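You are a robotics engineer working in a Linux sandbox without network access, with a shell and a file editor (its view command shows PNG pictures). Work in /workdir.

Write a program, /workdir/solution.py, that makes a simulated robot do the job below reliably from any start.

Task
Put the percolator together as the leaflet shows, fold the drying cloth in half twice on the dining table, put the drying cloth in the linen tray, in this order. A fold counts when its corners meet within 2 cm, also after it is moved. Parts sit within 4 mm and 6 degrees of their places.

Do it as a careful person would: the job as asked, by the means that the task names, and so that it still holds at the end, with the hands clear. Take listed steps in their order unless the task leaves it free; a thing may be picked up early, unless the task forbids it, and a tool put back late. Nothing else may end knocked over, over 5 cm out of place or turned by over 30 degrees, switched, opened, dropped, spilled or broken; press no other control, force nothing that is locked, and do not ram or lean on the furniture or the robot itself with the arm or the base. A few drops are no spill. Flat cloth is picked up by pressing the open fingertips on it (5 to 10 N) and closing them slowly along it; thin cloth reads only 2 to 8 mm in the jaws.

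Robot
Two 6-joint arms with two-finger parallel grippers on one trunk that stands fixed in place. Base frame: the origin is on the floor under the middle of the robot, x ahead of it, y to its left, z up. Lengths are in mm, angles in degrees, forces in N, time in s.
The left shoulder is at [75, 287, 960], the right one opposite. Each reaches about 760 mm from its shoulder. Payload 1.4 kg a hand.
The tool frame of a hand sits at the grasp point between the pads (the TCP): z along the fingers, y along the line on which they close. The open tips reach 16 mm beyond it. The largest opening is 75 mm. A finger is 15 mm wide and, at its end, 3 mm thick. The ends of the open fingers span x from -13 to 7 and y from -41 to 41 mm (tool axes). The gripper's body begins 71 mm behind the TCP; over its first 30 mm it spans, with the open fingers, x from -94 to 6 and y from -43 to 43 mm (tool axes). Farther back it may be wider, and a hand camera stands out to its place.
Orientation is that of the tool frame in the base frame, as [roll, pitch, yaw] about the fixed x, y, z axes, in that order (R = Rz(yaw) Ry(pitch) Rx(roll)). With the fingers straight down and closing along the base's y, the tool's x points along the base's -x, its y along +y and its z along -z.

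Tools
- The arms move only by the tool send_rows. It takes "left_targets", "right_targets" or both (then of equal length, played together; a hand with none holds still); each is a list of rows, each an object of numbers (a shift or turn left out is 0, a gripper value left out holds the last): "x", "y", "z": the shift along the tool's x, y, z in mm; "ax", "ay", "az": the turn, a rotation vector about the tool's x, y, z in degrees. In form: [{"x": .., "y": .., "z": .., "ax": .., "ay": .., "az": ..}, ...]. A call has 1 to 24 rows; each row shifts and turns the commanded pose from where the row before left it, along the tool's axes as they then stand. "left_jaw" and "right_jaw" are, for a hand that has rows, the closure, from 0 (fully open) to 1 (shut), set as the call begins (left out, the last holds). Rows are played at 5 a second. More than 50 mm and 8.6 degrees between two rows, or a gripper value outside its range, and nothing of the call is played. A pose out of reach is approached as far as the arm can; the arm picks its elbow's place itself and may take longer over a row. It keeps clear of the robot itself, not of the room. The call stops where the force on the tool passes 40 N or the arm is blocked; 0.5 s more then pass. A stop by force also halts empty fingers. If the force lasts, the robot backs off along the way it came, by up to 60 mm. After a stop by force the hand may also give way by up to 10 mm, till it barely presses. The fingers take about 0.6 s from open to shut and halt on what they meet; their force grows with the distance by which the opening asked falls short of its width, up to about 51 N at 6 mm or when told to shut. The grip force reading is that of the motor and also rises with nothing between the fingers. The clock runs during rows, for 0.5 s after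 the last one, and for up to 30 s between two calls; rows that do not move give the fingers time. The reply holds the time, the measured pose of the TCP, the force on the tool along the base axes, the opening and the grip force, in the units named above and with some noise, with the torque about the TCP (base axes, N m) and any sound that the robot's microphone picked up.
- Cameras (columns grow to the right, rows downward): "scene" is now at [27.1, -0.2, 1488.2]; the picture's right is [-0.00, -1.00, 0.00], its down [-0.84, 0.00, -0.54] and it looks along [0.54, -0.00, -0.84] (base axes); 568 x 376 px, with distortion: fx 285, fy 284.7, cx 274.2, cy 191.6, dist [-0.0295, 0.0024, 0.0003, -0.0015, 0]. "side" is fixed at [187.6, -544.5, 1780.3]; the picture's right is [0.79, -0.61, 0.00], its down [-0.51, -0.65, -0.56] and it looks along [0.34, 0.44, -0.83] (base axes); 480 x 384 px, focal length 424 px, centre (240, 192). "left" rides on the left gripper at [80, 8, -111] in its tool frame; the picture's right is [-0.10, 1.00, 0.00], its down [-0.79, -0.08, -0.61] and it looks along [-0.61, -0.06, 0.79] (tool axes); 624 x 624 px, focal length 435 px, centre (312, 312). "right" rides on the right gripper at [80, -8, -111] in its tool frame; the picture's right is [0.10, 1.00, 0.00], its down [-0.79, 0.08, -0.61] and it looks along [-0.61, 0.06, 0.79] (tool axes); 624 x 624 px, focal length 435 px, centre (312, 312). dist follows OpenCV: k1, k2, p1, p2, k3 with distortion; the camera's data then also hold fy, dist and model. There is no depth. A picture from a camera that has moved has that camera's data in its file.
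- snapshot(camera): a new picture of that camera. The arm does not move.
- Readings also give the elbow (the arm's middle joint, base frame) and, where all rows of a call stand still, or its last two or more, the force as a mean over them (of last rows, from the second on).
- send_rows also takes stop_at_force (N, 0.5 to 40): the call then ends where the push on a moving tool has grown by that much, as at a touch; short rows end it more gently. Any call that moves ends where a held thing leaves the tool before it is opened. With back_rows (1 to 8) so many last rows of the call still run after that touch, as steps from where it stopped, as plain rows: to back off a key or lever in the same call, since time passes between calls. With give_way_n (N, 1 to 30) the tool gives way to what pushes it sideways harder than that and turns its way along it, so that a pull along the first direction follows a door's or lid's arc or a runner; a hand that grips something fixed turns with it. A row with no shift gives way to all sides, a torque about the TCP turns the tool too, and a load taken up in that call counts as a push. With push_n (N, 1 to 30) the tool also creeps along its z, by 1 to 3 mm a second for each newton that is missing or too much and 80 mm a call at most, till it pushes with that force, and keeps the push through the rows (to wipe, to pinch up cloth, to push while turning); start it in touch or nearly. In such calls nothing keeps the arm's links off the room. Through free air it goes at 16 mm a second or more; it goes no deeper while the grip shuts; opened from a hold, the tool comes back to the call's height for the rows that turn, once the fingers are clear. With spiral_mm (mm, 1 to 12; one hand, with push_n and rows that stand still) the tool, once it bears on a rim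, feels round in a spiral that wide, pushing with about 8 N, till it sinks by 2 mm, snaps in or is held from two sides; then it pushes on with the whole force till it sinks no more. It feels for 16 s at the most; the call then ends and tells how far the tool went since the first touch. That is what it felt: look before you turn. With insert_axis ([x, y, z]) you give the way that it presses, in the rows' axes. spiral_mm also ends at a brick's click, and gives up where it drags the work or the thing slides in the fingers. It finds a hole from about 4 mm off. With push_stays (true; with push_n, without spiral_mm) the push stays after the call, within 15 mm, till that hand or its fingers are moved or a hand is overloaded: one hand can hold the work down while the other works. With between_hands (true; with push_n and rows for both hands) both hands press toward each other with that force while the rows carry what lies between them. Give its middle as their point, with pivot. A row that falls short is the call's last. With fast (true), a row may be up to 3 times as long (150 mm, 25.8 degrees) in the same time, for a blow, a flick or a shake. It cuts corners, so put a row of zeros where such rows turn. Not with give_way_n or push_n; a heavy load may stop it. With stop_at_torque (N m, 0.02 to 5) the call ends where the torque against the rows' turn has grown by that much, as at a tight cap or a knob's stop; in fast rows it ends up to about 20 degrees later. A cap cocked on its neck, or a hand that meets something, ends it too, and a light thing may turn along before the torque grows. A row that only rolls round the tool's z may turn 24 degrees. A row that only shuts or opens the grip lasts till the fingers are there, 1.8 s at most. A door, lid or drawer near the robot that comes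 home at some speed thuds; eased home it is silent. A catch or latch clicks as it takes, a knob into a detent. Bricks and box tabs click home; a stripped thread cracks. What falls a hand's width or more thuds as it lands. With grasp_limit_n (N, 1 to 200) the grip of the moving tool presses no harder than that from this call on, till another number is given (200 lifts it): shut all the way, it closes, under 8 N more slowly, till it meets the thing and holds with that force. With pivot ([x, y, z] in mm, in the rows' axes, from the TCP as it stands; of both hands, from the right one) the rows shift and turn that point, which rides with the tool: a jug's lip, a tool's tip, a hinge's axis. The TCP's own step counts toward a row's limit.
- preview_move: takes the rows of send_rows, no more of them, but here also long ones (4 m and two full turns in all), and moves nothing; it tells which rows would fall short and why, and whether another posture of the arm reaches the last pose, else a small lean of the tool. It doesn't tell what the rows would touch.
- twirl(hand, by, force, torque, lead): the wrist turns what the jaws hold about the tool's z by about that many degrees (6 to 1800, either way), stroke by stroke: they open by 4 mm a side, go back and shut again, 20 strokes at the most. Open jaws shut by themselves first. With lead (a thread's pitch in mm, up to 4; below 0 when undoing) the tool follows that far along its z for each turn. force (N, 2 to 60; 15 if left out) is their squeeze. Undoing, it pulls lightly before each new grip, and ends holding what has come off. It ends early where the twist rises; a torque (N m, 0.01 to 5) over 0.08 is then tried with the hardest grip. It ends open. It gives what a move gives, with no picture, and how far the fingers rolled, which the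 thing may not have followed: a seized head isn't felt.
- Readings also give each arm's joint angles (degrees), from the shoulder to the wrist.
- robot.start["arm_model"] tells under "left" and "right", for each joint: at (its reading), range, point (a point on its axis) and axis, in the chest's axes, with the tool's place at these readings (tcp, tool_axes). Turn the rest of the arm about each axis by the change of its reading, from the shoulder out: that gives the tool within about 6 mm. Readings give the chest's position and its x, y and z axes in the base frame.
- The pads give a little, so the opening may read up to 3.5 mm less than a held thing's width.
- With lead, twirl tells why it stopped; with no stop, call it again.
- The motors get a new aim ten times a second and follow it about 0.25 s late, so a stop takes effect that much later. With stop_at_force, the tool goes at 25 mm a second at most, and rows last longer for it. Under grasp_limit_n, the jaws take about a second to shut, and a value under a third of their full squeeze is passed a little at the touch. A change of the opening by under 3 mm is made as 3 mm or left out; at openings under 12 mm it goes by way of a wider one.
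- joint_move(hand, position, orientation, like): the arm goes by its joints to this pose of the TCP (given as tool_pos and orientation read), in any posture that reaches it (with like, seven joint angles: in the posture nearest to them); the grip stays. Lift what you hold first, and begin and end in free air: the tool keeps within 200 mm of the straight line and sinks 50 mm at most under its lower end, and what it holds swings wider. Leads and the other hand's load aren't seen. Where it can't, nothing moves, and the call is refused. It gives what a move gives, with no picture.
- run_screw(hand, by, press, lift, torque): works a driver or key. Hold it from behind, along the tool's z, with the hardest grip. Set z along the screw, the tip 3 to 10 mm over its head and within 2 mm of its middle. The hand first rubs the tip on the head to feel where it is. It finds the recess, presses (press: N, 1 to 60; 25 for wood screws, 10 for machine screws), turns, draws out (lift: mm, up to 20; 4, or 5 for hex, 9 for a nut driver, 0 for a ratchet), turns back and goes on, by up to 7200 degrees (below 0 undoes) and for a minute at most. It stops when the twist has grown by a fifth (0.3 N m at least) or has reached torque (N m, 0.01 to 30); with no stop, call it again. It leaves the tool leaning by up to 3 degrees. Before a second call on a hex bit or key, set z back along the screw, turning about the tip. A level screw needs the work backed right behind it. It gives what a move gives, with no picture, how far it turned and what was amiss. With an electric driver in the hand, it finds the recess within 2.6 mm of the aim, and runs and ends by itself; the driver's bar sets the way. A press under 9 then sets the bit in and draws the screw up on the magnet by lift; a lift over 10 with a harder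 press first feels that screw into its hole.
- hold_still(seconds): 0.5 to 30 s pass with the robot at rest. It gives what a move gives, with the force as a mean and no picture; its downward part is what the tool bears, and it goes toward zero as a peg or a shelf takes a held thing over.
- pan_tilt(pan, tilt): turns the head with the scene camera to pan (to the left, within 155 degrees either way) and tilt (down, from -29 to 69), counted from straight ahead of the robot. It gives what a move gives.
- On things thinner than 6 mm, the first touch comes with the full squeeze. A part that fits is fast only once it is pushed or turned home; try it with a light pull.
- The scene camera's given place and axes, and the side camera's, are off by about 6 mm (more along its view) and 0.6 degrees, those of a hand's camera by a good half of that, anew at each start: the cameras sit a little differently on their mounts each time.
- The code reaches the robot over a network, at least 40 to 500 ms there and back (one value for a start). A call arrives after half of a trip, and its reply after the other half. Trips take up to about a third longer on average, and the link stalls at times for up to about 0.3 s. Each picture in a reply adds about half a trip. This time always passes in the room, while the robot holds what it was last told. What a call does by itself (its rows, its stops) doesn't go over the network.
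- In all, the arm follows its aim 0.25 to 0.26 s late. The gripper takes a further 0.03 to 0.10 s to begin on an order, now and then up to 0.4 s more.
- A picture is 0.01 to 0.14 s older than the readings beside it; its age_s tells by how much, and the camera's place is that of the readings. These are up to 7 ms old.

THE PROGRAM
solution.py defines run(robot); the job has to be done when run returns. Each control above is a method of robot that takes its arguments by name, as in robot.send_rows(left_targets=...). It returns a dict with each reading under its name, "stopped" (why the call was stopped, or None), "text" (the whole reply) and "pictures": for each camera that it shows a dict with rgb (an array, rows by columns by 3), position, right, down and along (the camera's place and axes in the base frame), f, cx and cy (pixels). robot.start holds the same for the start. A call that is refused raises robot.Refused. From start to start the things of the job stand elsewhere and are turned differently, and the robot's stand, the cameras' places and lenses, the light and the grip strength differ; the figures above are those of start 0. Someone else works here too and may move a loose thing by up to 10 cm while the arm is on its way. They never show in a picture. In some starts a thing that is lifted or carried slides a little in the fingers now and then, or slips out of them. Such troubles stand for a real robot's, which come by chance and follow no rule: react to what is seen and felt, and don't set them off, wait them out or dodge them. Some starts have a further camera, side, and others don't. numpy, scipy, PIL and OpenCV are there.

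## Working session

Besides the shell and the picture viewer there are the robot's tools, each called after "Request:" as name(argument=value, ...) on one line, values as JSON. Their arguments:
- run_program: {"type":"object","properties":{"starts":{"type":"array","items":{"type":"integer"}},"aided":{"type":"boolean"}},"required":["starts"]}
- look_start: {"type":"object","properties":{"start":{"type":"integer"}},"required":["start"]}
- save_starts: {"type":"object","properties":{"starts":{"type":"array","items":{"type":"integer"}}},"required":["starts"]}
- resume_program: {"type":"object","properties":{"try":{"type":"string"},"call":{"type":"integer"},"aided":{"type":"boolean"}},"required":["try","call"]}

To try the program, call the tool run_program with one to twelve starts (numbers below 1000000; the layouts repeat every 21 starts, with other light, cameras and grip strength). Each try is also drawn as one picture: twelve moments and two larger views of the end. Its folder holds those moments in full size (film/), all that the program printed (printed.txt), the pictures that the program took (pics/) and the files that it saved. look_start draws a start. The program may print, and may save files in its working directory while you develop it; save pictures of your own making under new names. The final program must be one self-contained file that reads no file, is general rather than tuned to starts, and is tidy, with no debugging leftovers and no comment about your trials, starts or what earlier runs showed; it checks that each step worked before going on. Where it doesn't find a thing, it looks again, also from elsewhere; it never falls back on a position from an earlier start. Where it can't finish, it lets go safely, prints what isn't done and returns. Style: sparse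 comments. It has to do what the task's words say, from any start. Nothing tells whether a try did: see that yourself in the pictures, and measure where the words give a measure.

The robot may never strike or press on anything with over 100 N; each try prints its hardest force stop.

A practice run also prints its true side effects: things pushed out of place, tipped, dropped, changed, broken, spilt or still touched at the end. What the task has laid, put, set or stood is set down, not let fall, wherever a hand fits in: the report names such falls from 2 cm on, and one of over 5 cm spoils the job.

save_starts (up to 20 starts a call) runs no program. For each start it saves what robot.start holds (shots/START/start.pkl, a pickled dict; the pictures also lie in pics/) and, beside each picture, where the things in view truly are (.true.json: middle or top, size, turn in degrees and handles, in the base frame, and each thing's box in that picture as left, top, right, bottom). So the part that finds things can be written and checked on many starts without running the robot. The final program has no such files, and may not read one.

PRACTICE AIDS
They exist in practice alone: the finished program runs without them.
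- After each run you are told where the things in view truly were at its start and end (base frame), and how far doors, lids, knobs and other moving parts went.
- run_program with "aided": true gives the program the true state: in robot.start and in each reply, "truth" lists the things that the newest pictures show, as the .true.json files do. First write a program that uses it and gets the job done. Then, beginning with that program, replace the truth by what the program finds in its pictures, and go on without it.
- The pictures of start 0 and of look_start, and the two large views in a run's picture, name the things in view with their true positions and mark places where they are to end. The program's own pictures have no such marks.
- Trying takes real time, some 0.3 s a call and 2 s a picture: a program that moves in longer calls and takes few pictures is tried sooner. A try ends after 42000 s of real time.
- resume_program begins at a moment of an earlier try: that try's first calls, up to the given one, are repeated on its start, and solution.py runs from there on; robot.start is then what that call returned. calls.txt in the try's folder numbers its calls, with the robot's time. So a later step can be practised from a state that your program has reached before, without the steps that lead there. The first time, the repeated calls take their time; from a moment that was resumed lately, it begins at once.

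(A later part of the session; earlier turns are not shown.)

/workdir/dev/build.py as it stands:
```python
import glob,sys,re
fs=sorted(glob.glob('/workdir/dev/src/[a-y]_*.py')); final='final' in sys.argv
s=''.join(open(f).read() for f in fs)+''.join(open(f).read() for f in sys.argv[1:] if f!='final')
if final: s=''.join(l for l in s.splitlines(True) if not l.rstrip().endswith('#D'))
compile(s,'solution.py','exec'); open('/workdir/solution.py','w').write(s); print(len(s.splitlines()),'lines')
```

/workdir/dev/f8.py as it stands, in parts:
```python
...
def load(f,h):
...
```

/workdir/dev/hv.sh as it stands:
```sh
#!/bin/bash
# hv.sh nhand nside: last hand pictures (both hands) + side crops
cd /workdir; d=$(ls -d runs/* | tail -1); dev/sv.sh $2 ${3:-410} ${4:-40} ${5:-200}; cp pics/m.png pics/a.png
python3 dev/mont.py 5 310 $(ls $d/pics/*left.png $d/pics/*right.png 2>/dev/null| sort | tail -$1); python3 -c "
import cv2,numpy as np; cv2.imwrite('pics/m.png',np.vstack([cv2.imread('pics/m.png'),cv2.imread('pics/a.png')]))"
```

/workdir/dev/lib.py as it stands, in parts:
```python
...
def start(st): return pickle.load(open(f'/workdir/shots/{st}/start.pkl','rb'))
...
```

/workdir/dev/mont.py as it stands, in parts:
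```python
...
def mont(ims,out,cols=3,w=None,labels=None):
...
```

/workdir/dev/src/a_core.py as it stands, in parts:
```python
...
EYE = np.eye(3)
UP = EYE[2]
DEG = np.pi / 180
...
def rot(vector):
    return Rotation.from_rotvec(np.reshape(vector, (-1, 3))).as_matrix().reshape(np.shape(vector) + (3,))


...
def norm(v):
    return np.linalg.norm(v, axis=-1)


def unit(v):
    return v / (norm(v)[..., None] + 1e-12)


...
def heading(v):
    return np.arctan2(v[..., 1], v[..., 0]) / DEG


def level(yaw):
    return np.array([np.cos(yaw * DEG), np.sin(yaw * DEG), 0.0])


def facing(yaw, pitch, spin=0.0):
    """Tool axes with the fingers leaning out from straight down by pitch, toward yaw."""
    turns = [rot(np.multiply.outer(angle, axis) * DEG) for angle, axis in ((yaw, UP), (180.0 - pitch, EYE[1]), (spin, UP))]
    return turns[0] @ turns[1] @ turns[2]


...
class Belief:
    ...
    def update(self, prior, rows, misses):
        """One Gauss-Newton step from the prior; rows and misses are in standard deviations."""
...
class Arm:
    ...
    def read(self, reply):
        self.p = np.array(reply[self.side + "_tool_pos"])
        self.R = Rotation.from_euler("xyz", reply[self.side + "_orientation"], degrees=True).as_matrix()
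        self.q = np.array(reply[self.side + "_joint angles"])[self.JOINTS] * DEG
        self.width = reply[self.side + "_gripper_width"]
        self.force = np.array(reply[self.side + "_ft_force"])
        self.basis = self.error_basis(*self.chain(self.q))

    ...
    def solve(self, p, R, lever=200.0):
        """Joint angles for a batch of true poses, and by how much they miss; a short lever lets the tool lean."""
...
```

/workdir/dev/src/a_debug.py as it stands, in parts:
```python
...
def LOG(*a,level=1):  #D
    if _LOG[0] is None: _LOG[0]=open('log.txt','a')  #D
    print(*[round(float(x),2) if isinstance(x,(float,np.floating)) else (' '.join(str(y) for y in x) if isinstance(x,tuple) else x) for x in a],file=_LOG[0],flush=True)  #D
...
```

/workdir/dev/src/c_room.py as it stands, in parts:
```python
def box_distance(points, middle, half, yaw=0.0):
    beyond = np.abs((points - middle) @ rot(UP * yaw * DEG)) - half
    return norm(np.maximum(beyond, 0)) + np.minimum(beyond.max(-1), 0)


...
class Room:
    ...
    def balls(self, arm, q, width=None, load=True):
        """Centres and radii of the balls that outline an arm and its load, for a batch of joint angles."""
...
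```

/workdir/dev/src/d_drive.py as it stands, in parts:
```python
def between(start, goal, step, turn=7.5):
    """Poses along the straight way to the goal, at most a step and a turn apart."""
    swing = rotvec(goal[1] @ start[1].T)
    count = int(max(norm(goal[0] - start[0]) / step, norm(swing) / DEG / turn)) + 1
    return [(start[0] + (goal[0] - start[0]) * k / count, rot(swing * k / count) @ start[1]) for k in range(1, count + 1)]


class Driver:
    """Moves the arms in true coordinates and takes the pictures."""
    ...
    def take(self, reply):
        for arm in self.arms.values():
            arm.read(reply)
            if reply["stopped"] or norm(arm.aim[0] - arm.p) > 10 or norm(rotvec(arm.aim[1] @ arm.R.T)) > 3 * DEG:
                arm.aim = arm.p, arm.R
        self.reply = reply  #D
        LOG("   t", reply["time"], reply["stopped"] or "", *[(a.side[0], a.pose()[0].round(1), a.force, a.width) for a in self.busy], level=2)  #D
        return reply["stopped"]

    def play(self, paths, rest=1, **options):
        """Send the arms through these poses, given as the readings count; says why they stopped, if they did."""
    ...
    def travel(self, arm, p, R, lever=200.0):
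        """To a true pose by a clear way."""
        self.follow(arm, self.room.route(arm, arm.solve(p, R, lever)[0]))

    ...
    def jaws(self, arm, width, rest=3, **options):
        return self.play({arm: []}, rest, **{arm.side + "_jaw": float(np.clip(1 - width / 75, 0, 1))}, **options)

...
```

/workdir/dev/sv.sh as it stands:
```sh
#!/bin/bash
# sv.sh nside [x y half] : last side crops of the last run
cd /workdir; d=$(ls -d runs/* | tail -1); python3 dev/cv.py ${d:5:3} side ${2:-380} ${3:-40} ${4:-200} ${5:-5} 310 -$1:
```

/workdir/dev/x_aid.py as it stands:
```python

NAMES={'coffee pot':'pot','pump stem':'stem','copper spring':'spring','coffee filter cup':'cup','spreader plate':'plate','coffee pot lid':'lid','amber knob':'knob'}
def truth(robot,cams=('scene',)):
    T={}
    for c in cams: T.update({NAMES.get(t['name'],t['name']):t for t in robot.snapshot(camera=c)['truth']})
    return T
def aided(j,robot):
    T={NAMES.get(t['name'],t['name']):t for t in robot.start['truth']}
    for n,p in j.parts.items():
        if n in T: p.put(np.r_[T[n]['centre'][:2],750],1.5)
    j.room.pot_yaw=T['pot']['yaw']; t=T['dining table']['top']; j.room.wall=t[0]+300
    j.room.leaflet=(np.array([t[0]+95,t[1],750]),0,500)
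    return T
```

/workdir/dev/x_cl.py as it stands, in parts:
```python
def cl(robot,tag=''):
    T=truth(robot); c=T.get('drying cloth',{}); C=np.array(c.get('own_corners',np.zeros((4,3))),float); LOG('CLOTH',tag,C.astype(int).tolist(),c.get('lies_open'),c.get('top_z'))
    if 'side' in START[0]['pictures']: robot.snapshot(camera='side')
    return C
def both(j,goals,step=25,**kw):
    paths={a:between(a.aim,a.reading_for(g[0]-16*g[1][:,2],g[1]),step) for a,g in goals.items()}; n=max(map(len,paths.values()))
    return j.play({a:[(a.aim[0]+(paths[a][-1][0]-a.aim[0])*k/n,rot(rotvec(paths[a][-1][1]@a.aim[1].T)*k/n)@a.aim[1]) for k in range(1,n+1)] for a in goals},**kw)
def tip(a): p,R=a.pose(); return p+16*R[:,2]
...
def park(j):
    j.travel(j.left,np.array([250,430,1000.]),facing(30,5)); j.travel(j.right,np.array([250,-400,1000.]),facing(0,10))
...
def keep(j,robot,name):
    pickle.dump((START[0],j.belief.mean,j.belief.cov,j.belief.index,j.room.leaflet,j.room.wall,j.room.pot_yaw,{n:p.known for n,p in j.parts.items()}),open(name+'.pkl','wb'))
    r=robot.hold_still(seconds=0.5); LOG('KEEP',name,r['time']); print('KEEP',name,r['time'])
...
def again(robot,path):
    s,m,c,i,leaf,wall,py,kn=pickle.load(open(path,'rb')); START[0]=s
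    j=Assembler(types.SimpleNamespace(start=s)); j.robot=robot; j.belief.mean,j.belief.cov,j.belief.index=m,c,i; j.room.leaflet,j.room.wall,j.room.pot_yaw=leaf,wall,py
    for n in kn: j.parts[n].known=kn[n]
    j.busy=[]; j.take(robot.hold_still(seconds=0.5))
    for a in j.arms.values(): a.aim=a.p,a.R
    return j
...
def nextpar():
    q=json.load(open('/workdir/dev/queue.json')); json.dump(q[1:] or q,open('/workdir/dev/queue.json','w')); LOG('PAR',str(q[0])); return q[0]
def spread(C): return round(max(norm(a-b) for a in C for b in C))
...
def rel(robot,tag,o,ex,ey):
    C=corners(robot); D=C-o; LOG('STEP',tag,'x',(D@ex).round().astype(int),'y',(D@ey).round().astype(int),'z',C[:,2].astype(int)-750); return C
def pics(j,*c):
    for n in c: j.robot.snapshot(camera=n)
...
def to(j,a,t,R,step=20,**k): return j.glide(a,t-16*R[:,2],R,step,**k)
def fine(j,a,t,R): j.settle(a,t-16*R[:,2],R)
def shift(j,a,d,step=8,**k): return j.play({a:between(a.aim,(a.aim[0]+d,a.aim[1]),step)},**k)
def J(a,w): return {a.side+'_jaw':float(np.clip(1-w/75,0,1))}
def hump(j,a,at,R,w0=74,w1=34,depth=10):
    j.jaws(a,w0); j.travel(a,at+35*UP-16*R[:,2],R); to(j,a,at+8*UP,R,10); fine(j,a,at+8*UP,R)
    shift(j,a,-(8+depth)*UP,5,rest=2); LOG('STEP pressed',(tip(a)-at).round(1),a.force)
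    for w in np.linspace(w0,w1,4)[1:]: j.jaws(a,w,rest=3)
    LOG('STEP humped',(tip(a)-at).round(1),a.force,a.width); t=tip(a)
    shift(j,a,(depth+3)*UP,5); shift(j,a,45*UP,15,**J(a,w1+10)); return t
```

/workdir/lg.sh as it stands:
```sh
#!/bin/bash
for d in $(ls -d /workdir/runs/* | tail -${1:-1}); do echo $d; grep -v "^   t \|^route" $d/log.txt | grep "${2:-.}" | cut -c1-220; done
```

```bash
cd /workdir && ./lg.sh 1 "PAR\|STEP\|RESULT\|CLOTH"; cat dev/queue.json; cat dev/cv.py dev/mont.py; dev/hv.sh 5 5
```

```text
/workdir/runs/041_start2
PAR {'tilt': 48, 'off': 0, 'x': 22, 'hx': 28, 'w1': 36, 'ky': -25, 'kp': 0, 'kx': 118, 'dz': 18}
CLOTH  [[344, -163, 753], [348, -157, 751], [360, 244, 751], [355, 239, 752]] 0.53 765.0
STEP start x [-2  2  2 -2] y [-204 -198  203  198] z [3 1 1 2]
STEP pressed [1.7 3.4 1.3] [ 0.  -0.4  3.9]
STEP humped [2.2 4.6 1.3] [-0.1  0.2  3.1] 34.5
STEP hump x [-15 -11 -10 -15] y [-180 -175  184  178] z [3 1 1 2]
STEP O 2.7 x [-15 -13 -12 -16] y [-181 -173  181  175] z [3 1 1 2]
STEP K [-0.1  7.6  5.5] [0.7 0.3 2.8]
STEP K 3.9 x [-5 -3 17 13] y [-181 -172  186  182] z [3 1 1 2]
STEP tips [115.78   7.12   0.  ] [22.7  2.6  0. ]
STEP 0 100 10 3.9 2.7 90.0 3.0 -21.0 x [-26 -26  -6  -9] y [-181 -173  184  181] z [3 1 1 2]
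STEP 0 205 30 3.9 2.7 90.0 6.0 0.0 x [-43 -40 -10 -13] y [-109 -100  124  121] z [3 1 1 2]
STEP -110 205 40 3.9 2.7 85.0 7.0 -29.0 x [-78 -41 -42 -56] y [-29  24  37  40] z [63 43 47 58]
STEP -30 150 20 3.9 2.7 85.0 17.0 -28.0 x [-75 -46 -43 -55] y [-27   7  38  40] z [51 29 34 44]
STEP 40 85 0 3.6 2.7 93.0 7.0 -20.0 x [-67 -53 -48 -54] y [-122 -112  -78  -64] z [3 1 1 1]
STEP 115 10 0 3.9 2.7 96.0 6.0 -14.0 x [-35 -30 -34 -44] y [-176 -170 -148 -134] z [3 1 2 1]
CLOTH end [[342, -18, 753], [347, -14, 751], [344, 9, 752], [334, 23, 751]] 0.28 777.0
RESULT 42 [[0, -18], [5, -14], [2, 9], [-8, 23]] [753, 751, 752, 751]
[{"tilt": 48, "off": 0, "x": 22, "hx": 28, "w1": 36, "ky": -25, "kp": 0, "kx": 118, "dz": 18}]import cv2,sys,glob,json,numpy as np; sys.path.insert(0,'/workdir/dev')
from mont import mont
# cv.py run cam x y half cols width [first last]: crops about a world point
run,cam=sys.argv[1:3]; x,y,half,cols,w=map(int,sys.argv[3:8]); fs=sorted(glob.glob(f'/workdir/runs/{run}*/pics/*_{cam}.png'))
if len(sys.argv)>8: fs=eval('fs['+sys.argv[8]+']') if ',' not in sys.argv[8] else [fs[int(i)] for i in sys.argv[8].split(',')]
ims=[]
for f in fs:
    d=json.load(open(f[:-3]+'json')); X=np.array([d['right'],d['down'],d['along']])@(np.array([x,y,790])-d['position']); u=X[:2]/X[2]*d['f']+[d['cx'],d['cy']]; r=int(half/X[2]*d['f'])
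    ims.append(cv2.resize(cv2.getRectSubPix(cv2.imread(f),(2*r,int(1.6*r)),tuple(map(float,u))),(w,int(w*.8)),interpolation=cv2.INTER_CUBIC))
mont(ims,'/workdir/pics/m.png',cols,None,[f.split('/')[-1][:3] for f in fs])
import sys,cv2,numpy as np
def mont(ims,out,cols=3,w=None,labels=None):
    ims=[cv2.imread(i) if isinstance(i,str) else i for i in ims]
    if w: ims=[cv2.resize(i,(w,int(i.shape[0]*w/i.shape[1])),interpolation=cv2.INTER_AREA if w<i.shape[1] else cv2.INTER_CUBIC) for i in ims]
    H=max(i.shape[0] for i in ims);W=max(i.shape[1] for i in ims)
    rows=(len(ims)+cols-1)//cols
    M=np.zeros((rows*H,cols*W,3),np.uint8)
    for k,i in enumerate(ims):
        i=i.copy()
        cv2.putText(i,str(labels[k] if labels else k),(4,18),0,.55,(0,255,255),2)
        M[k//cols*H:k//cols*H+i.shape[0],k%cols*W:k%cols*W+i.shape[1]]=i
    cv2.imwrite(out,M)
if __name__=='__main__':
    f=sys.argv[3:]
    mont(f,'/workdir/pics/m.png',int(sys.argv[1]),int(sys.argv[2]),[x.split('/')[-1][:-4] for x in f])
```

View /workdir/pics/m.png

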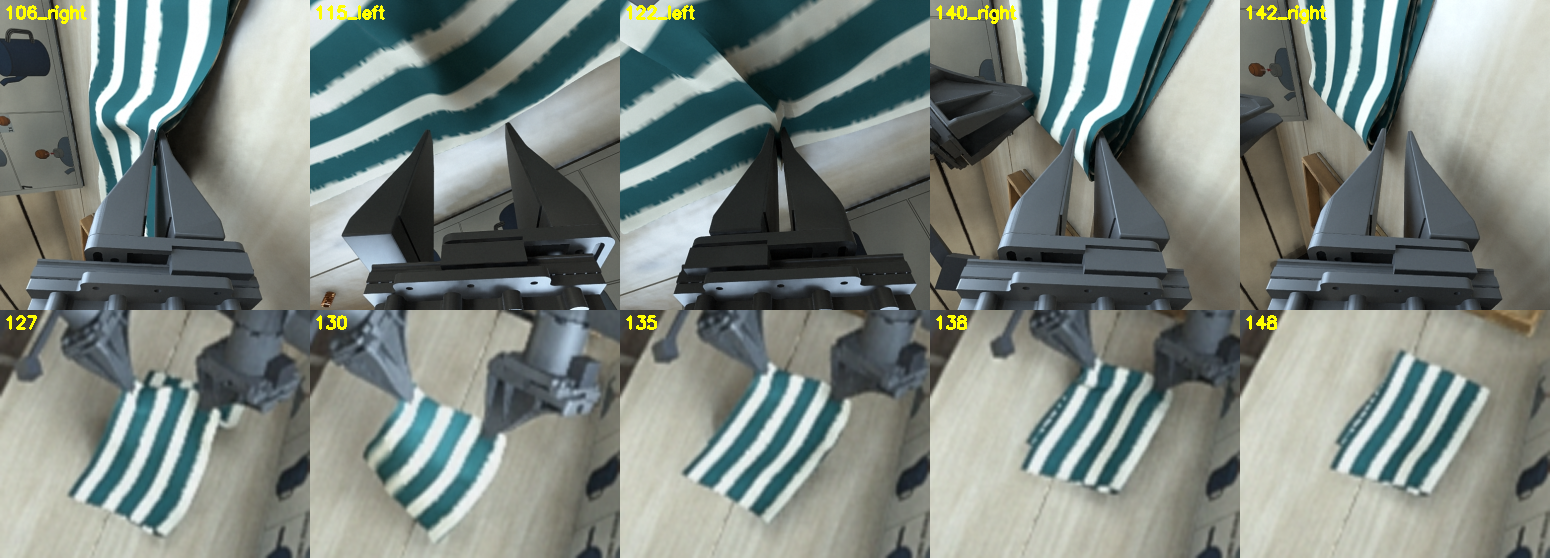

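```bash
cd /workdir && tail -32 runs/041_start2/log.txt | cut -c1-200; python3 - <<'E'
import json
for t in json.load(open('/workdir/shots/2/pics/000_scene.true.json')):
    if 'cloth' in t['name'] or 'tray' in t['name']: print(t)
E
```

```text
   t 120.8  l [471.6  45.4 801.5] [-0.5 -0.5  0.1] 50.1
   t 121.6  l [471.6  45.4 801.5] [-1.1  0.1 -0.1] 50.1
   t 122.4  l [471.6  45.4 801.5] [-1.   1.1 -0.2] 50.1
   t 124.9  l [469.6  46.6 771.5] [0.7 0.3 2.8] 50.1
STEP K [-0.1  7.6  5.5] [0.7 0.3 2.8]
   t 127.1  l [469.7  46.8 771.7] [1.1 1.3 2.2] 23.4
   t 129.7  l [468.7  45.  771.9] [ 0.2 -0.4  4.1] 3.9
   t 131.0  l [467.8  44.6 773.3] [ 2.4 -2.4  0.2] 3.9
STEP K 3.9 x [-5 -3 17 13] y [-181 -172  186  182] z [3 1 1 2]
STEP tips [115.78   7.12   0.  ] [22.7  2.6  0. ]
   t 132.1  r [362.8  42.2 802.7] [ 0.3 -0.1 -0.2] 2.7 l [465.3  45.7 787.3] [ 1.5 -1.1 -0.3] 3.9
STEP 0 100 10 3.9 2.7 90.0 3.0 -21.0 x [-26 -26  -6  -9] y [-181 -173  184  181] z [3 1 1 2]
   t 133.7  r [363.1  42.3 875.4] [ 0.5 -0.2 -0.1] 2.7 l [465.2  52.4 880.1] [-4.   1.7 -0.6] 3.9
STEP 0 205 30 3.9 2.7 90.0 6.0 0.0 x [-43 -40 -10 -13] y [-109 -100  124  121] z [3 1 1 2]
   t 136.1  r [360.1 -63.9 985. ] [ 1.4  1.6 -0.6] 2.7 l [457.8 -47.2 958.3] [ 0.8 -1.9  0. ] 3.9
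STEP -110 205 40 3.9 2.7 85.0 7.0 -29.0 x [-78 -41 -42 -56] y [-29  24  37  40] z [63 43 47 58]
   t 137.4  r [359.5 -45.4 971.6] [ 3.1  0.7 -0.6] 2.7 l [457.3 -19.8 946.8] [-1.4 -1.9  1.5] 3.9
STEP -30 150 20 3.9 2.7 85.0 17.0 -28.0 x [-75 -46 -43 -55] y [-27   7  38  40] z [51 29 34 44]
   t 139.8  r [367.7  82.4 864.8] [ 2.2 -1.   1. ] 2.7 l [472.9  94.2 849.5] [ 0.2 -0.9  0.6] 3.6
STEP 40 85 0 3.6 2.7 93.0 7.0 -20.0 x [-67 -53 -48 -54] y [-122 -112  -78  -64] z [3 1 1 1]
   t 141.8  r [371.3 156.5 790.2] [ 0.3 -0.4  0.3] 2.7 l [478.9 167.9 780.6] [-1.6 -0.8  2.1] 3.9
STEP 115 10 0 3.9 2.7 96.0 6.0 -14.0 x [-35 -30 -34 -44] y [-176 -170 -148 -134] z [3 1 2 1]
   t 143.9  l [486.3 171.5 776.7] [ 0.1 -0.5  0.1] 25.8 r [370.1 154.  788.7] [-0.4 -1.  -0.6] 14.7
   t 145.6  l [487.  192.6 829.4] [-0.1 -0.1 -0.3] 25.8 r [322.3 156.6 791.2] [ 0.  -0.1  0.7] 14.7
   t 147.2  r [322.9 156.8 839.7] [-0.1 -0.3  0. ] 14.7
route 0 0 28.4 [20. 20.]
   t 150.2  l [253.7 431.7 997.2] [0.2 0.4 1.1] 25.8
route 0 0 31.9 [20. 20.]
   t 155.1  r [ 245.8 -400.4  997.7] [-0.3  0.   0.2] 14.7
CLOTH end [[342, -18, 753], [347, -14, 751], [344, 9, 752], [334, 23, 751]] 0.28 777.0
RESULT 42 [[0, -18], [5, -14], [2, 9], [-8, 23]] [753, 751, 752, 751]
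KEEP square 156.5Traceback (most recent call last):
  File "<stdin>", line 3, in <module>
TypeError: string indices must be integers, not 'str'
```

```bash
cd /workdir && python3 - <<'E'
import re
s=open('dev/src/d_drive.py').read()
s=s.replace('''        self.reply = reply  #D
''','''        self.reply = reply  #D
        if "short" in reply["text"]: LOG("SHORT", " | ".join(l for l in reply["text"].splitlines() if "short" in l)[:600])  #D
''')
open('dev/src/d_drive.py','w').write(s)
E
python3 dev/build.py dev/x_aid.py dev/x_cl.py dev/x4.py; grep -n "" runs/041_start2/calls.txt | sed -n '84,104p'; python3 - <<'E'
import json
d=json.load(open('/workdir/shots/2/pics/000_scene.true.json'))
print(type(d), list(d)[:5])
for t in d.get('things',[]):
    if 'cloth' in t['name'] or 'tray' in t['name']: print(t)
E
```

```text
1045 lines
84:84 112.7 s snapshot
85:85 114.2 s send_rows
86:86 117.8 s send_rows
87:87 119.2 s send_rows
88:88 120.0 s send_rows
89:89 120.8 s send_rows
90:90 121.6 s send_rows
91:91 122.4 s send_rows
92:92 122.5 s snapshot
93:93 124.9 s send_rows
94:94 127.1 s send_rows
95:95 129.7 s send_rows
96:96 131.0 s send_rows
97:97 131.1 s snapshot
98:98 131.2 s snapshot
99:99 132.1 s send_rows
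100:100 132.2 s snapshot
101:101 133.7 s send_rows
102:102 133.8 s snapshot
103:103 134.0 s snapshot
104:104 136.1 s send_rows
<class 'dict'> ['time_s', 'things']
{'name': 'drying cloth', 'centre': [375.0, 41.0, 751.0], 'corners': [[517.0, 237.0, 751.0], [235.0, 239.0, 751.0], [226.0, -164.0, 751.0], [508.0, -166.0, 751.0]], 'top_z': 752.0, 'own_corners': [[226.0, -164.0, 751.0], [508.0, -166.0, 751.0], [517.0, 237.0, 751.0], [235.0, 239.0, 751.0]], 'lies_open': 1.0, 'box': [176, 170, 333, 263]}
{'name': 'linen tray', 'top': [417.0, 411.0, 757.0], 'size': [194.0, 254.0], 'yaw': -99.0}
```

Request:
resume_program(try="038_start2", call=56, aided=true)

```text
start 2: the program ran to its end; ended at 157 s after 68 calls; force stops 0; side effects: none; picture: runs/042_start2/film.png
truly, at the start (base frame, mm): coffee pot middle [456.0, -267.0, 807.0], turned -1.0 degrees; pump stem middle [338.0, -400.0, 815.0], turned 165.0 degrees; copper spring middle [645.0, -360.0, 760.0], turned 36.0 degrees; coffee filter cup middle [234.0, -426.0, 770.0], turned -76.0 degrees; spreader plate middle [266.0, -219.0, 757.0], turned 1.0 degrees; coffee pot lid middle [470.0, -401.0, 773.0], turned -155.0 degrees; amber knob middle [236.0, -337.0, 765.0], turned 2.0 degrees; drying cloth middle [375.0, 41.0, 751.0], its own corners [[226.0, -164.0, 751.0], [508.0, -166.0, 751.0], [517.0, 237.0, 751.0], [235.0, 239.0, 751.0]], 100% lying open; dining table top [471.0, 30.0, 750.0], turned -90.0 degrees; linen tray top [417.0, 411.0, 757.0], turned -99.0 degrees; leaflet middle [666.0, 38.0, 883.0], turned -87.0 degrees
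truly, at the end (base frame, mm): coffee pot middle [456.0, -267.0, 807.0], turned -1.0 degrees; pump stem middle [338.0, -400.0, 815.0], turned 165.0 degrees; copper spring middle [645.0, -360.0, 760.0], turned 36.0 degrees; coffee filter cup middle [234.0, -426.0, 770.0], turned -76.0 degrees; spreader plate middle [266.0, -219.0, 757.0], turned 1.0 degrees; coffee pot lid middle [470.0, -401.0, 773.0], turned -155.0 degrees; amber knob middle [236.0, -337.0, 765.0], turned 2.0 degrees; drying cloth middle [418.0, 87.0, 757.0], its own corners [[320.0, 8.0, 751.0], [341.0, -12.0, 751.0], [340.0, 12.0, 751.0], [334.0, 36.0, 751.0]], 28% lying open; dining table top [471.0, 30.0, 750.0], turned -90.0 degrees; linen tray top [417.0, 411.0, 757.0], turned -99.0 degrees; linen tray middle [417.0, 411.0, 765.0], turned -99.0 degrees
KEEP square 157.1
```

```bash
cd /workdir && grep "SHORT\|STEP\|RESULT" runs/042_start2/log.txt | cut -c1-600
```

```text
STEP start x [-2  2  2 -2] y [-204 -198  203  198] z [3 1 1 2]
STEP pressed [1.2 2.  1.2] [-1.4 -1.3  3.1]
STEP humped [1.4 2.6 1.3] [0.7 0.6 3.7] 34.5
STEP hump x [-16 -12  -8 -13] y [-180 -176  183  178] z [3 1 1 2]
STEP O 2.7 x [-18 -14 -11 -15] y [-177 -171  180  174] z [3 1 1 2]
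SHORT left hand out of reach, approached as far as the arm can: row 4 (row 4: the arm would meet the other arm; short by 7.0 mm and 0.0 degrees)
SHORT left hand out of reach, approached as far as the arm can: row 1 (row 1: the arm would meet the other arm; short by 7.0 mm and 0.0 degrees)
SHORT left hand out of reach, approached as far as the arm can: row 1 (row 1: the arm would meet the other arm; short by 7.0 mm and 0.0 degrees)
SHORT left hand out of reach, approached as far as the arm can: row 1 (row 1: the arm would meet the other arm; short by 7.0 mm and 0.0 degrees)
SHORT left hand out of reach, approached as far as the arm can: row 1 (row 1: the arm would meet the other arm; short by 7.0 mm and 0.0 degrees)
STEP K [0.6 6.7 5.5] [-0.6  0.8  1.1]
STEP K 4.2 x [-4 -2  9  5] y [-174 -168  183  178] z [3 1 1 2]
STEP tips [115.45   8.15   0.  ] [22.94  1.31  0.  ]
SHORT right hand out of reach, approached as far as the arm can: row 2 (row 2: the arm would meet the other arm; short by 18.0 mm and 0.0 degrees)
STEP 0 100 10 4.2 2.7 91.0 6.0 -9.0 x [-29 -27 -12 -15] y [-168 -161  176  172] z [3 1 1 2]
SHORT right hand out of reach, approached as far as the arm can: row 4 (row 4: the arm would meet the other arm; short by 19.0 mm and 0.0 degrees)
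STEP 0 205 30 4.2 2.7 88.0 7.0 7.0 x [-39 -34  -6  -9] y [-87 -80 105 101] z [3 1 1 2]
STEP -110 205 40 4.2 2.7 88.0 3.0 -21.0 x [-54 -37 -42 -51] y [15  8 36 35] z [67 42 46 64]
SHORT left hand out of reach, approached as far as the arm can: row 2 (row 2: the arm would meet the other arm; short by 21.0 mm and 5.0 degrees) | right hand out of reach, approached as far as the arm can: row 2 (row 2: the arm would meet the other arm; short by 12.0 mm and 0.0 degrees)
STEP -30 150 20 4.2 2.7 91.0 -4.0 -12.0 x [-44 -26 -30 -39] y [12  3 23 33] z [43 19 23 38]
STEP 40 85 0 4.2 2.7 93.0 0.0 -16.0 x [-55 -34 -34 -41] y [ -97 -119  -92  -56] z [1 1 1 1]
STEP 115 10 0 4.2 2.7 94.0 -2.0 -11.0 x [-57 -37 -37 -44] y [-150 -170 -147 -122] z [1 1 1 1]
SHORT right hand out of reach, approached as far as the arm can: row 4 (row 4: the arm would meet the other arm; short by 10.0 mm and 0.0 degrees)
RESULT 49 [[-14, -3], [7, -23], [6, 1], [0, 25]] [751, 751, 751, 751]
```

```bash
cd /workdir && cat dev/lib.py && cat > dev/t5.py <<'E'
import sys; sys.path.insert(0,'/workdir/dev')
from lib import *
import types
s=start(2); j=Driver(types.SimpleNamespace(start=s)); L,Rr=j.left,j.right
def gap(pl,Rl,pr,Rr_,wl=4,wr=3):
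    ql,ml=L.solve(pl-16*Rl[:,2],Rl); qr,mr=Rr.solve(pr-16*Rr_[:,2],Rr_)
    a,ra=j.room.balls(L,ql,wl); b,rb=j.room.balls(Rr,qr,wr)
    d=norm(a[:,None]-b)-ra[:,None]-rb; big=(ra[:,None]>0)&(rb>0); d=np.where(big,d,999); i,k=np.unravel_index(d.argmin(),d.shape)
    return round(d.min(),1),i-len(a),k-len(b),a[i].round(),b[k].round(),round(float(ml),1),round(float(mr),1)
if __name__=='__main__':
    Rr_=facing(-1.5,48,-90)
    print(gap(np.array([471.6,45.4,785.5]),facing(-26.5,0),np.array([374,42,776.]),Rr_,50))
    for ky in(-25,0,-45,-60,-90):
        for ry in(0,20):
            print(ky,ry,gap(np.array([468,45,757.]),facing(ky,0),np.array([374,42,776.]),facing(ry,48,-90)))
    for ky in(-25,0,-45):
        print(ky,'+90',gap(np.array([468,45,757.]),facing(ky,0),np.array([374,42,776.]),facing(0,48,90)))
E
python3 dev/t5.py
```

```text
import glob,pickle,json,sys,time
for _f in sorted(glob.glob('/workdir/dev/src/[a-y]_*.py')): exec(compile(open(_f).read(),_f,'exec'))
sys.path.insert(0,'/workdir/dev')
from mont import mont
np.set_printoptions(suppress=True,precision=2,linewidth=170)
NAMES={'coffee pot':'pot','pump stem':'stem','copper spring':'spring','coffee filter cup':'cup','spreader plate':'plate','coffee pot lid':'lid','amber knob':'knob'}
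def things(st):
    T={}
    for f in glob.glob(f'/workdir/shots/{st}/pics/*.true.json'):
        for t in json.load(open(f))['things']: T[NAMES.get(t['name'],t['name'])]=t
    return T
def start(st): return pickle.load(open(f'/workdir/shots/{st}/start.pkl','rb'))
def draw(view,bodies,covers,k=1):
    im=cv2.resize(view.rgb[...,::-1],None,fx=k,fy=k,interpolation=cv2.INTER_CUBIC)
    for b in bodies:
        o=Outline(view,b,covers if b.name!='fingers' else [])
        if len(o.points):
            for x in o.projected()[0]: cv2.circle(im,tuple(np.int32(((x+.5)*k-.5)*16)),10,(0,0,255),-1,shift=4)
    return im
(57.8, -5, -28, array([396.,  93., 924.]), array([331.,  87., 864.]), 0.0, 0.0)
-25 0 (38.3, -5, -28, array([391.,  91., 896.]), array([330.,  86., 864.]), 0.0, 0.0)
-25 20 (52.4, -5, -28, array([391.,  91., 896.]), array([317.,  68., 864.]), 0.0, 0.0)
0 0 (28.4, -5, -20, array([379.,  54., 896.]), array([330.,  44., 864.]), 0.0, 0.0)
0 20 (31.3, -5, -20, array([379.,  54., 896.]), array([332.,  29., 864.]), 0.0, 0.0)
-45 0 (56.9, -5, -32, array([411., 114., 896.]), array([330., 107., 864.]), 0.0, 0.0)
-45 20 (78.3, -5, -32, array([411., 114., 896.]), array([310.,  88., 864.]), 0.0, 0.0)
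-60 0 (75.4, -5, -36, array([431., 127., 896.]), array([330., 128., 864.]), 0.0, 0.0)
-60 20 (87.3, -20, -20, array([438.,  25., 849.]), array([332.,  29., 864.]), 0.0, 0.0)
-90 0 (83.0, -12, -20, array([438.,  37., 875.]), array([330.,  44., 864.]), 0.0, 0.0)
-90 20 (81.1, -12, -20, array([438.,  37., 875.]), array([332.,  29., 864.]), 0.0, 0.0)
-25 +90 (59.5, -5, -17, array([391.,  91., 896.]), array([340.,  24., 861.]), 0.0, 56.1)
0 +90 (28.8, -5, -17, array([379.,  54., 896.]), array([340.,  24., 861.]), 0.0, 56.1)
-45 +90 (80.7, -20, -21, array([444.,  18., 849.]), array([345.,   4., 863.]), 0.0, 56.1)
```

```bash
cd /workdir && cat > dev/t6.py <<'E'
from t5 import *
xs=np.arange(300,601,50); ys=np.arange(200,-201,-50)
X,Y=np.meshgrid(xs,ys,indexing='ij')
def ok(a,t,R):
    q,m=a.solve(t-16*R[:,2],R); c,r=j.room.balls(a,q,4)
    g=(box_distance(c,[0,0,600],[162,470,268])-r).min(-1); own=(norm((c-a.base)[...,:2])-r-32+np.maximum(c[...,2]-1050,0)).min(-1)
    return (m<.5)&(g>0)&(own>0)
print('y',ys)
for psi in(0,45,90):
    e=level(psi)
    print('psi',psi,gap(np.array([420,0,760.])+55*e,facing(psi-90,30),np.array([420,0,776.])-50*e,facing(psi,48,-90))[:3])
    rows=[[] for _ in xs]
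    for z in(10,205):
        P=np.stack([X,Y,X*0+750.+z],-1)
        r=[ok(Rr,P-50*e+15*UP,facing(psi,T,-90)) for T in(48,60,36)]
        l=[ok(L,P+55*e,facing(psi-90,T)) for T in(15,30,45,60)]
        for i in range(len(xs)):
            rows[i].append(''.join('R' if r[0][i,k] else '6' if r[1][i,k] else '3' if r[2][i,k] else '.' for k in range(len(ys)))+' '+''.join(next((c for c,m in zip('1346',l) if m[i,k]),'.') for k in range(len(ys))))
    for x,r in list(zip(xs,rows))[::-1]: print(x,'  |  '.join(r))
E
cd dev && python3 t6.py
```

```text
y [ 200  150  100   50    0  -50 -100 -150 -200]
psi 0 (93.5, -28, -20)
600 ..RRRRRRR .........  |  ..6RRRRRR .........
550 .6RRRRRRR ..666....  |  ..RRRRRRR .........
500 .RRRRRRRR 11134466.  |  .6RRRRRRR ..6666...
450 .RRRRRRRR 111113446  |  .6RRRRRRR 33334466.
400 .RRRRRRRR 111111334  |  .RRRRRRRR 111333446
350 .33333333 111111133  |  .RRRRRRRR 111113344
300 ......... 111111113  |  .RRRRRRRR 111111334
psi 45 (93.5, -28, -20)
600 RRRRRRR6. 33334446.  |  RRRRRRR6. 4444666..
550 RRRRRRR6. 111333446  |  RRRRRRR6. 333444466
500 RRRRRRR6. 111113344  |  RRRRRRR6. 333334446
450 RRRRRRRR. 111111334  |  RRRRRRRR. 111133344
400 RRRRRRRR. 111111133  |  RRRRRRRR. 111111334
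350 RRRRRR33. 111111113  |  RRRRRRRR. 111111133
300 ......... 111111111  |  RRRRRRRR. 111111133
psi 90 (60.5, -12, -32)
600 ......... 11333446.  |  ......... 33344466.
550 ......... 111113346  |  ......... 33333446.
500 ......... 111111334  |  ......... 111133446
450 ......... 111111133  |  ......... 111113346
400 ......... 111111113  |  ......... 111111334
350 6........ 111111111  |  6........ 111111134
300 R6....... .........  |  R6....... 111111113
```

```bash
cd /workdir && cat >> dev/x_cl.py <<'E'
def edgehold(j,a,edge,inward,R,depth=25,gap=14,press=8,G=40,steps=3):
    w=depth+gap; at=np.r_[edge[:2],750]+inward*(depth-w/2); j.jaws(a,w)
    j.travel(a,at+45*UP-16*R[:,2],R); to(j,a,at+24*UP,R,10); fine(j,a,at+24*UP,R); pics(j,a.side)
    shift(j,a,-(24+press)*UP,6,rest=2); LOG('STEP edge',(tip(a)-at).round(1),a.force)
    for k in range(1,steps+1):
        shift(j,a,inward*w/2/steps,4,rest=2 if k<steps else 6,grasp_limit_n=G,**J(a,w*(1-k/steps)))
    LOG('STEP edge shut',(tip(a)-at).round(1),a.force,a.width); pics(j,a.side)
def pair(j,holds,R,c0,c,turn,extra={},step=25,**kw):
    Z=rot(UP*turn*DEG); return both(j,{a:(c+Z@(holds[a]-c0),Z@extra.get(a,EYE)@R[a]) for a in holds},step,**kw)
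def summary(C,turn=0):
    D=(C-C.mean(0))@rot(UP*turn*DEG); return spread(C),D[:,:2].round().astype(int).tolist(),(C[:,2]-750).astype(int).tolist()
E
cat > dev/x5.py <<'E'
def run(robot):
    j=again(robot,'/workdir/runs/038_start2/strip.pkl'); L,Rr=j.left,j.right; P=dict(off=-12,offL=-12,x=22,hx=28,w1=36,tilt=48,kp=25,depth=25,psi=45,H=205,dz=10,pull=0); P.update(nextpar())
    C=cl(robot); r,l=C[:2].mean(0),C[2:].mean(0); ey=unit((l-r)*[1,1,0]); ex=np.cross(ey,UP); yaw=heading(ex)
    M=(r+l)/2; M[2]=750; rel(robot,'start',M,ex,ey)
    hump(j,Rr,M+P['off']*ey+P['hx']*ex+3*UP,facing(yaw,0),w1=P['w1'],depth=12); C=rel(robot,'hump',M,ex,ey)
    E=M+ey*((C.mean(0)-M)@ey+P['off']); T=P['tilt']
    R={Rr:facing(yaw,T,-90),L:facing(yaw-90,P['kp'])}; u=np.cos(T*DEG)*ex+np.sin(T*DEG)*UP
    j.jaws(Rr,40); j.travel(Rr,E-25*ex+40*UP+20*u-16*R[Rr][:,2],R[Rr]); to(j,Rr,E-12*ex+9*UP+20*u,R[Rr]); fine(j,Rr,E-12*ex+9*UP+20*u,R[Rr])
    to(j,Rr,E+(P['x']-6)*ex+6*UP+20*u,R[Rr],8); to(j,Rr,E+P['x']*ex+26*UP,R[Rr],4,rest=6,grasp_limit_n=40,right_jaw=1.); rel(robot,('O',Rr.width),M,ex,ey); pics(j,'right')
    edgehold(j,L,E+141*ex+(P['offL']-P['off'])*ey,-ex,R[L],P['depth']); rel(robot,('K',L.width),M,ex,ey)
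    at={a:np.r_[tip(a)[:2],750] for a in R}; LOG('STEP tips',(at[L]-M)@rot(UP*yaw*DEG),(at[Rr]-M)@rot(UP*yaw*DEG))
    at[Rr]+=P['dz']*UP; at[L]+=P['pull']*ex; c0=(at[L]+at[Rr])/2; c0[2]=750; psi=P['psi']; d=rot(UP*psi*DEG)@ey; top=np.array([510,c0[1]-70,750.])
    for c,t,lean in((c0+60*UP,0,0),(c0+P['H']*UP,10,15),(top+P['H']*UP,psi,15),(top+70*d+165*UP,psi,10),(top+150*d+90*UP,psi,0),(top+225*d+12*UP,psi,0)):
        pair(j,at,R,c0,c,t,{L:rot(-ex*lean*DEG)}); Z=rot(UP*t*DEG); rel(robot,(*(c-c0).round(),L.width,Rr.width,*((tip(L)-tip(Rr))@Z).round()),tip(Rr),Z@ex,Z@ey)
        if t: pics(j,'side')
    ex,ey=Z@ex,Z@ey
    j.play({L:[],Rr:[]},5,left_jaw=.75,right_jaw=.8); pics(j,'right')
    j.play({L:between(L.aim,(L.aim[0]+50*UP+20*ey,L.aim[1]),20),Rr:between(Rr.aim,(Rr.aim[0]-45*ex+8*UP,Rr.aim[1]),12)}); pics(j,'right'); shift(j,Rr,60*UP,20); park(j); LOG('RESULT',*summary(cl(robot),yaw+psi)); keep(j,robot,'square')
E
echo '[{}]' > dev/queue.json; python3 dev/build.py dev/x_aid.py dev/x_cl.py dev/x5.py
```

```text
1055 lines
```

Request:
resume_program(try="038_start2", call=56, aided=true)

```text
start 2: the program ran to its end; ended at 153 s after 61 calls; force stops 0; side effects: none; picture: runs/043_start2/film.png
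truly, at the start (base frame, mm): coffee pot middle [456.0, -267.0, 807.0], turned -1.0 degrees; pump stem middle [338.0, -400.0, 815.0], turned 165.0 degrees; copper spring middle [645.0, -360.0, 760.0], turned 36.0 degrees; coffee filter cup middle [234.0, -426.0, 770.0], turned -76.0 degrees; spreader plate middle [266.0, -219.0, 757.0], turned 1.0 degrees; coffee pot lid middle [470.0, -401.0, 773.0], turned -155.0 degrees; amber knob middle [236.0, -337.0, 765.0], turned 2.0 degrees; drying cloth middle [375.0, 41.0, 751.0], its own corners [[226.0, -164.0, 751.0], [508.0, -166.0, 751.0], [517.0, 237.0, 751.0], [235.0, 239.0, 751.0]], 100% lying open; dining table top [471.0, 30.0, 750.0], turned -90.0 degrees; linen tray top [417.0, 411.0, 757.0], turned -99.0 degrees; leaflet middle [666.0, 38.0, 883.0], turned -87.0 degrees
truly, at the end (base frame, mm): coffee pot middle [456.0, -267.0, 807.0], turned -1.0 degrees; pump stem middle [338.0, -400.0, 815.0], turned 165.0 degrees; copper spring middle [645.0, -360.0, 760.0], turned 36.0 degrees; coffee filter cup middle [234.0, -426.0, 770.0], turned -76.0 degrees; spreader plate middle [266.0, -219.0, 757.0], turned 1.0 degrees; coffee pot lid middle [470.0, -401.0, 773.0], turned -155.0 degrees; amber knob middle [236.0, -337.0, 765.0], turned 2.0 degrees; drying cloth middle [426.0, 40.0, 753.0], its own corners [[338.0, -140.0, 753.0], [343.0, -136.0, 751.0], [353.0, 216.0, 751.0], [349.0, 210.0, 752.0]], 50% lying open; dining table top [471.0, 30.0, 750.0], turned -90.0 degrees; linen tray top [417.0, 411.0, 757.0], turned -99.0 degrees; linen tray middle [417.0, 411.0, 765.0], turned -99.0 degrees
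KEEP square 152.8
```

```bash
cd /workdir && ./lg.sh 1 "SHORT\|STEP\|RESULT\|PAR"; dev/hv.sh 5 5 440 40 220
```

```text
/workdir/runs/043_start2
PAR {}
STEP start x [-2  2  2 -2] y [-204 -198  203  198] z [3 1 1 2]
STEP pressed [1.9 0.5 1. ] [ 0.2 -1.3  4.6]
STEP humped [2.  1.8 1. ] [ 0.1 -0.3  4.7] 35.1
STEP hump x [-11  -8  -8 -13] y [-186 -182  185  180] z [3 1 1 2]
STEP O 0.0 x [-12  -9 -10 -14] y [-185 -181  183  178] z [3 1 1 2]
STEP edge [ 1.9 -2.6  6.9] [-1.3  1.3  5.9]
STEP edge shut [-6.2 -5.3  6.5] [0.4 0.8 5.6] 0.0
STEP K 0.0 x [-9 -4 -4 -8] y [-180 -177  175  169] z [3 1 1 2]
STEP tips [129.4  -18.23   0.  ] [ 21.66 -12.94   0.  ]
STEP 0.0 0.0 60.0 0.0 0.0 95.0 -3.0 -24.0 x [-30 -25 -25 -29] y [-167 -163  189  183] z [3 1 1 2]
STEP 0.0 0.0 205.0 0.0 0.0 107.0 -12.0 -9.0 x [-57 -51  10   5] y [-154 -151  196  191] z [3 1 1 2]
STEP 83.0 -70.0 205.0 0.0 0.0 106.0 -10.0 -5.0 x [-137 -130  119  112] y [ 47  47 296 294] z [3 1 1 2]
STEP 35.0 -19.0 165.0 0.0 0.0 105.0 -9.0 -12.0 x [-137 -130  119  112] y [-22 -23 226 225] z [3 1 1 2]
STEP -20.0 39.0 90.0 0.0 0.0 105.0 -10.0 -11.0 x [-136 -130  119  112] y [-103 -103  146  144] z [3 1 1 2]
STEP -71.0 94.0 12.0 0.0 0.0 111.0 -11.0 -5.0 x [-134 -127  122  115] y [-178 -178   71   69] z [3 1 1 2]
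SHORT right hand out of reach, approached as far as the arm can: row 2 (row 2: the arm would meet the robot's body; short by 4.0 mm and 0.0 degrees)
RESULT 356 [[-128, -124], [-121, -124], [128, 125], [121, 123]] [3, 1, 1, 2]
```

View /workdir/pics/m.png

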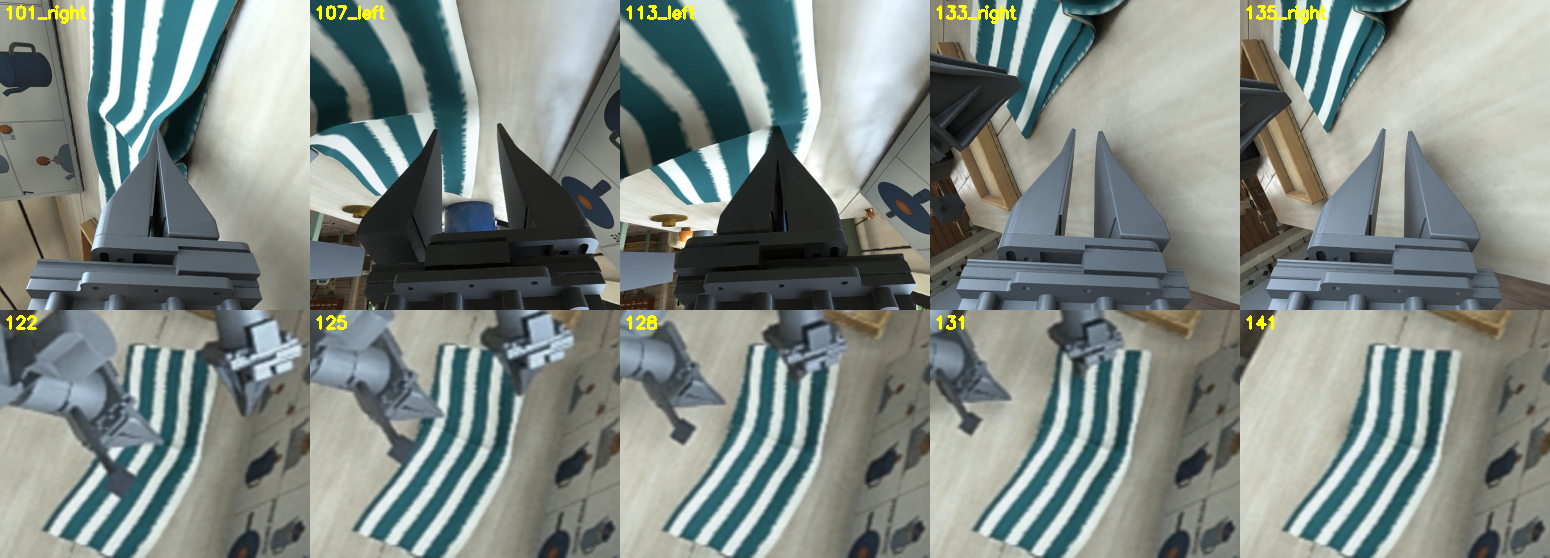

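```bash
cd /workdir && python3 - <<'E'
import cv2,sys; sys.path.insert(0,'dev')
from mont import mont
fs=['runs/043_start2/pics/101_right.png','runs/041_start2/pics/106_right.png','runs/043_start2/pics/107_left.png','runs/043_start2/pics/113_left.png']
mont([cv2.imread(f)[100:420,150:470] for f in fs],'pics/m.png',4,400)
E
grep -A12 "STEP hump x" runs/043_start2/log.txt | cut -c1-150;  grep -A12 "STEP hump x" runs/041_start2/log.txt | cut -c1-150
```

```text
STEP hump x [-11  -8  -8 -13] y [-186 -182  185  180] z [3 1 1 2]
   t 98.9  r [379.6  27.6 812.4] [ 1.   0.1 -0.5] 39.9
route 1 0 4.9 [20. 20.]
   t 103.0  r [326.5  25.8 812.2] [-0.2 -1.   0.7] 39.9
   t 104.2  r [340.2  25.9 784.5] [0.2 0.4 0.7] 39.9
   t 105.1  r [340.5  28.7 784.5] [-0.4 -1.  -0.1] 39.9
   t 106.7  r [368.8  27.8 781.3] [-2.1 -1.8  0. ] 39.9
   t 109.1  r [361.2  27.2 784.1] [-0.1 -0.7  0.5] 0.0
STEP O 0.0 x [-12  -9 -10 -14] y [-185 -181  183  178] z [3 1 1 2]
   t 110.8  l [ 251.2  431.1 1000.4] [ 0.8 -0.8  0. ] 39.0
route 0 0 22.7 [20. 20.]
   t 115.5  l [486.7  31.5 810.8] [ 0.6  0.1 -1. ] 39.0
   t 116.9  l [487.9  31.6 790.6] [0.4 0.4 0.1] 39.0
STEP hump x [-15 -11 -10 -15] y [-180 -175  184  178] z [3 1 1 2]
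   t 102.1  r [378.2  41.4 816.1] [ 0.1  0.4 -0.1] 41.4
route 0 1 13.4 [20. 20.]
   t 106.2  r [328.   43.8 817.6] [ 0.7  0.4 -0.2] 41.4
   t 107.3  r [340.5  42.4 786.4] [-0.4 -0.2  0.3] 41.4
   t 108.3  r [340.5  43.  785. ] [-0.4  0.5  0.3] 41.4
   t 110.0  r [368.   42.1 782.3] [-1.1 -0.1 -0.2] 41.4
   t 112.5  r [362.4  41.9 783.7] [0.1 0.  0. ] 2.7
STEP O 2.7 x [-15 -13 -12 -16] y [-181 -173  181  175] z [3 1 1 2]
   t 114.2  l [ 251.2  431.1 1000.4] [-0.2 -0.2  1.3] 50.1
route 0 0 4.6 [20. 20.]
   t 117.8  l [494.3  96.6 812.2] [-0.9 -0.4  0.1] 50.1
   t 119.2  l [471.6  45.6 801.5] [-1.1  0.6 -0.2] 50.1
```

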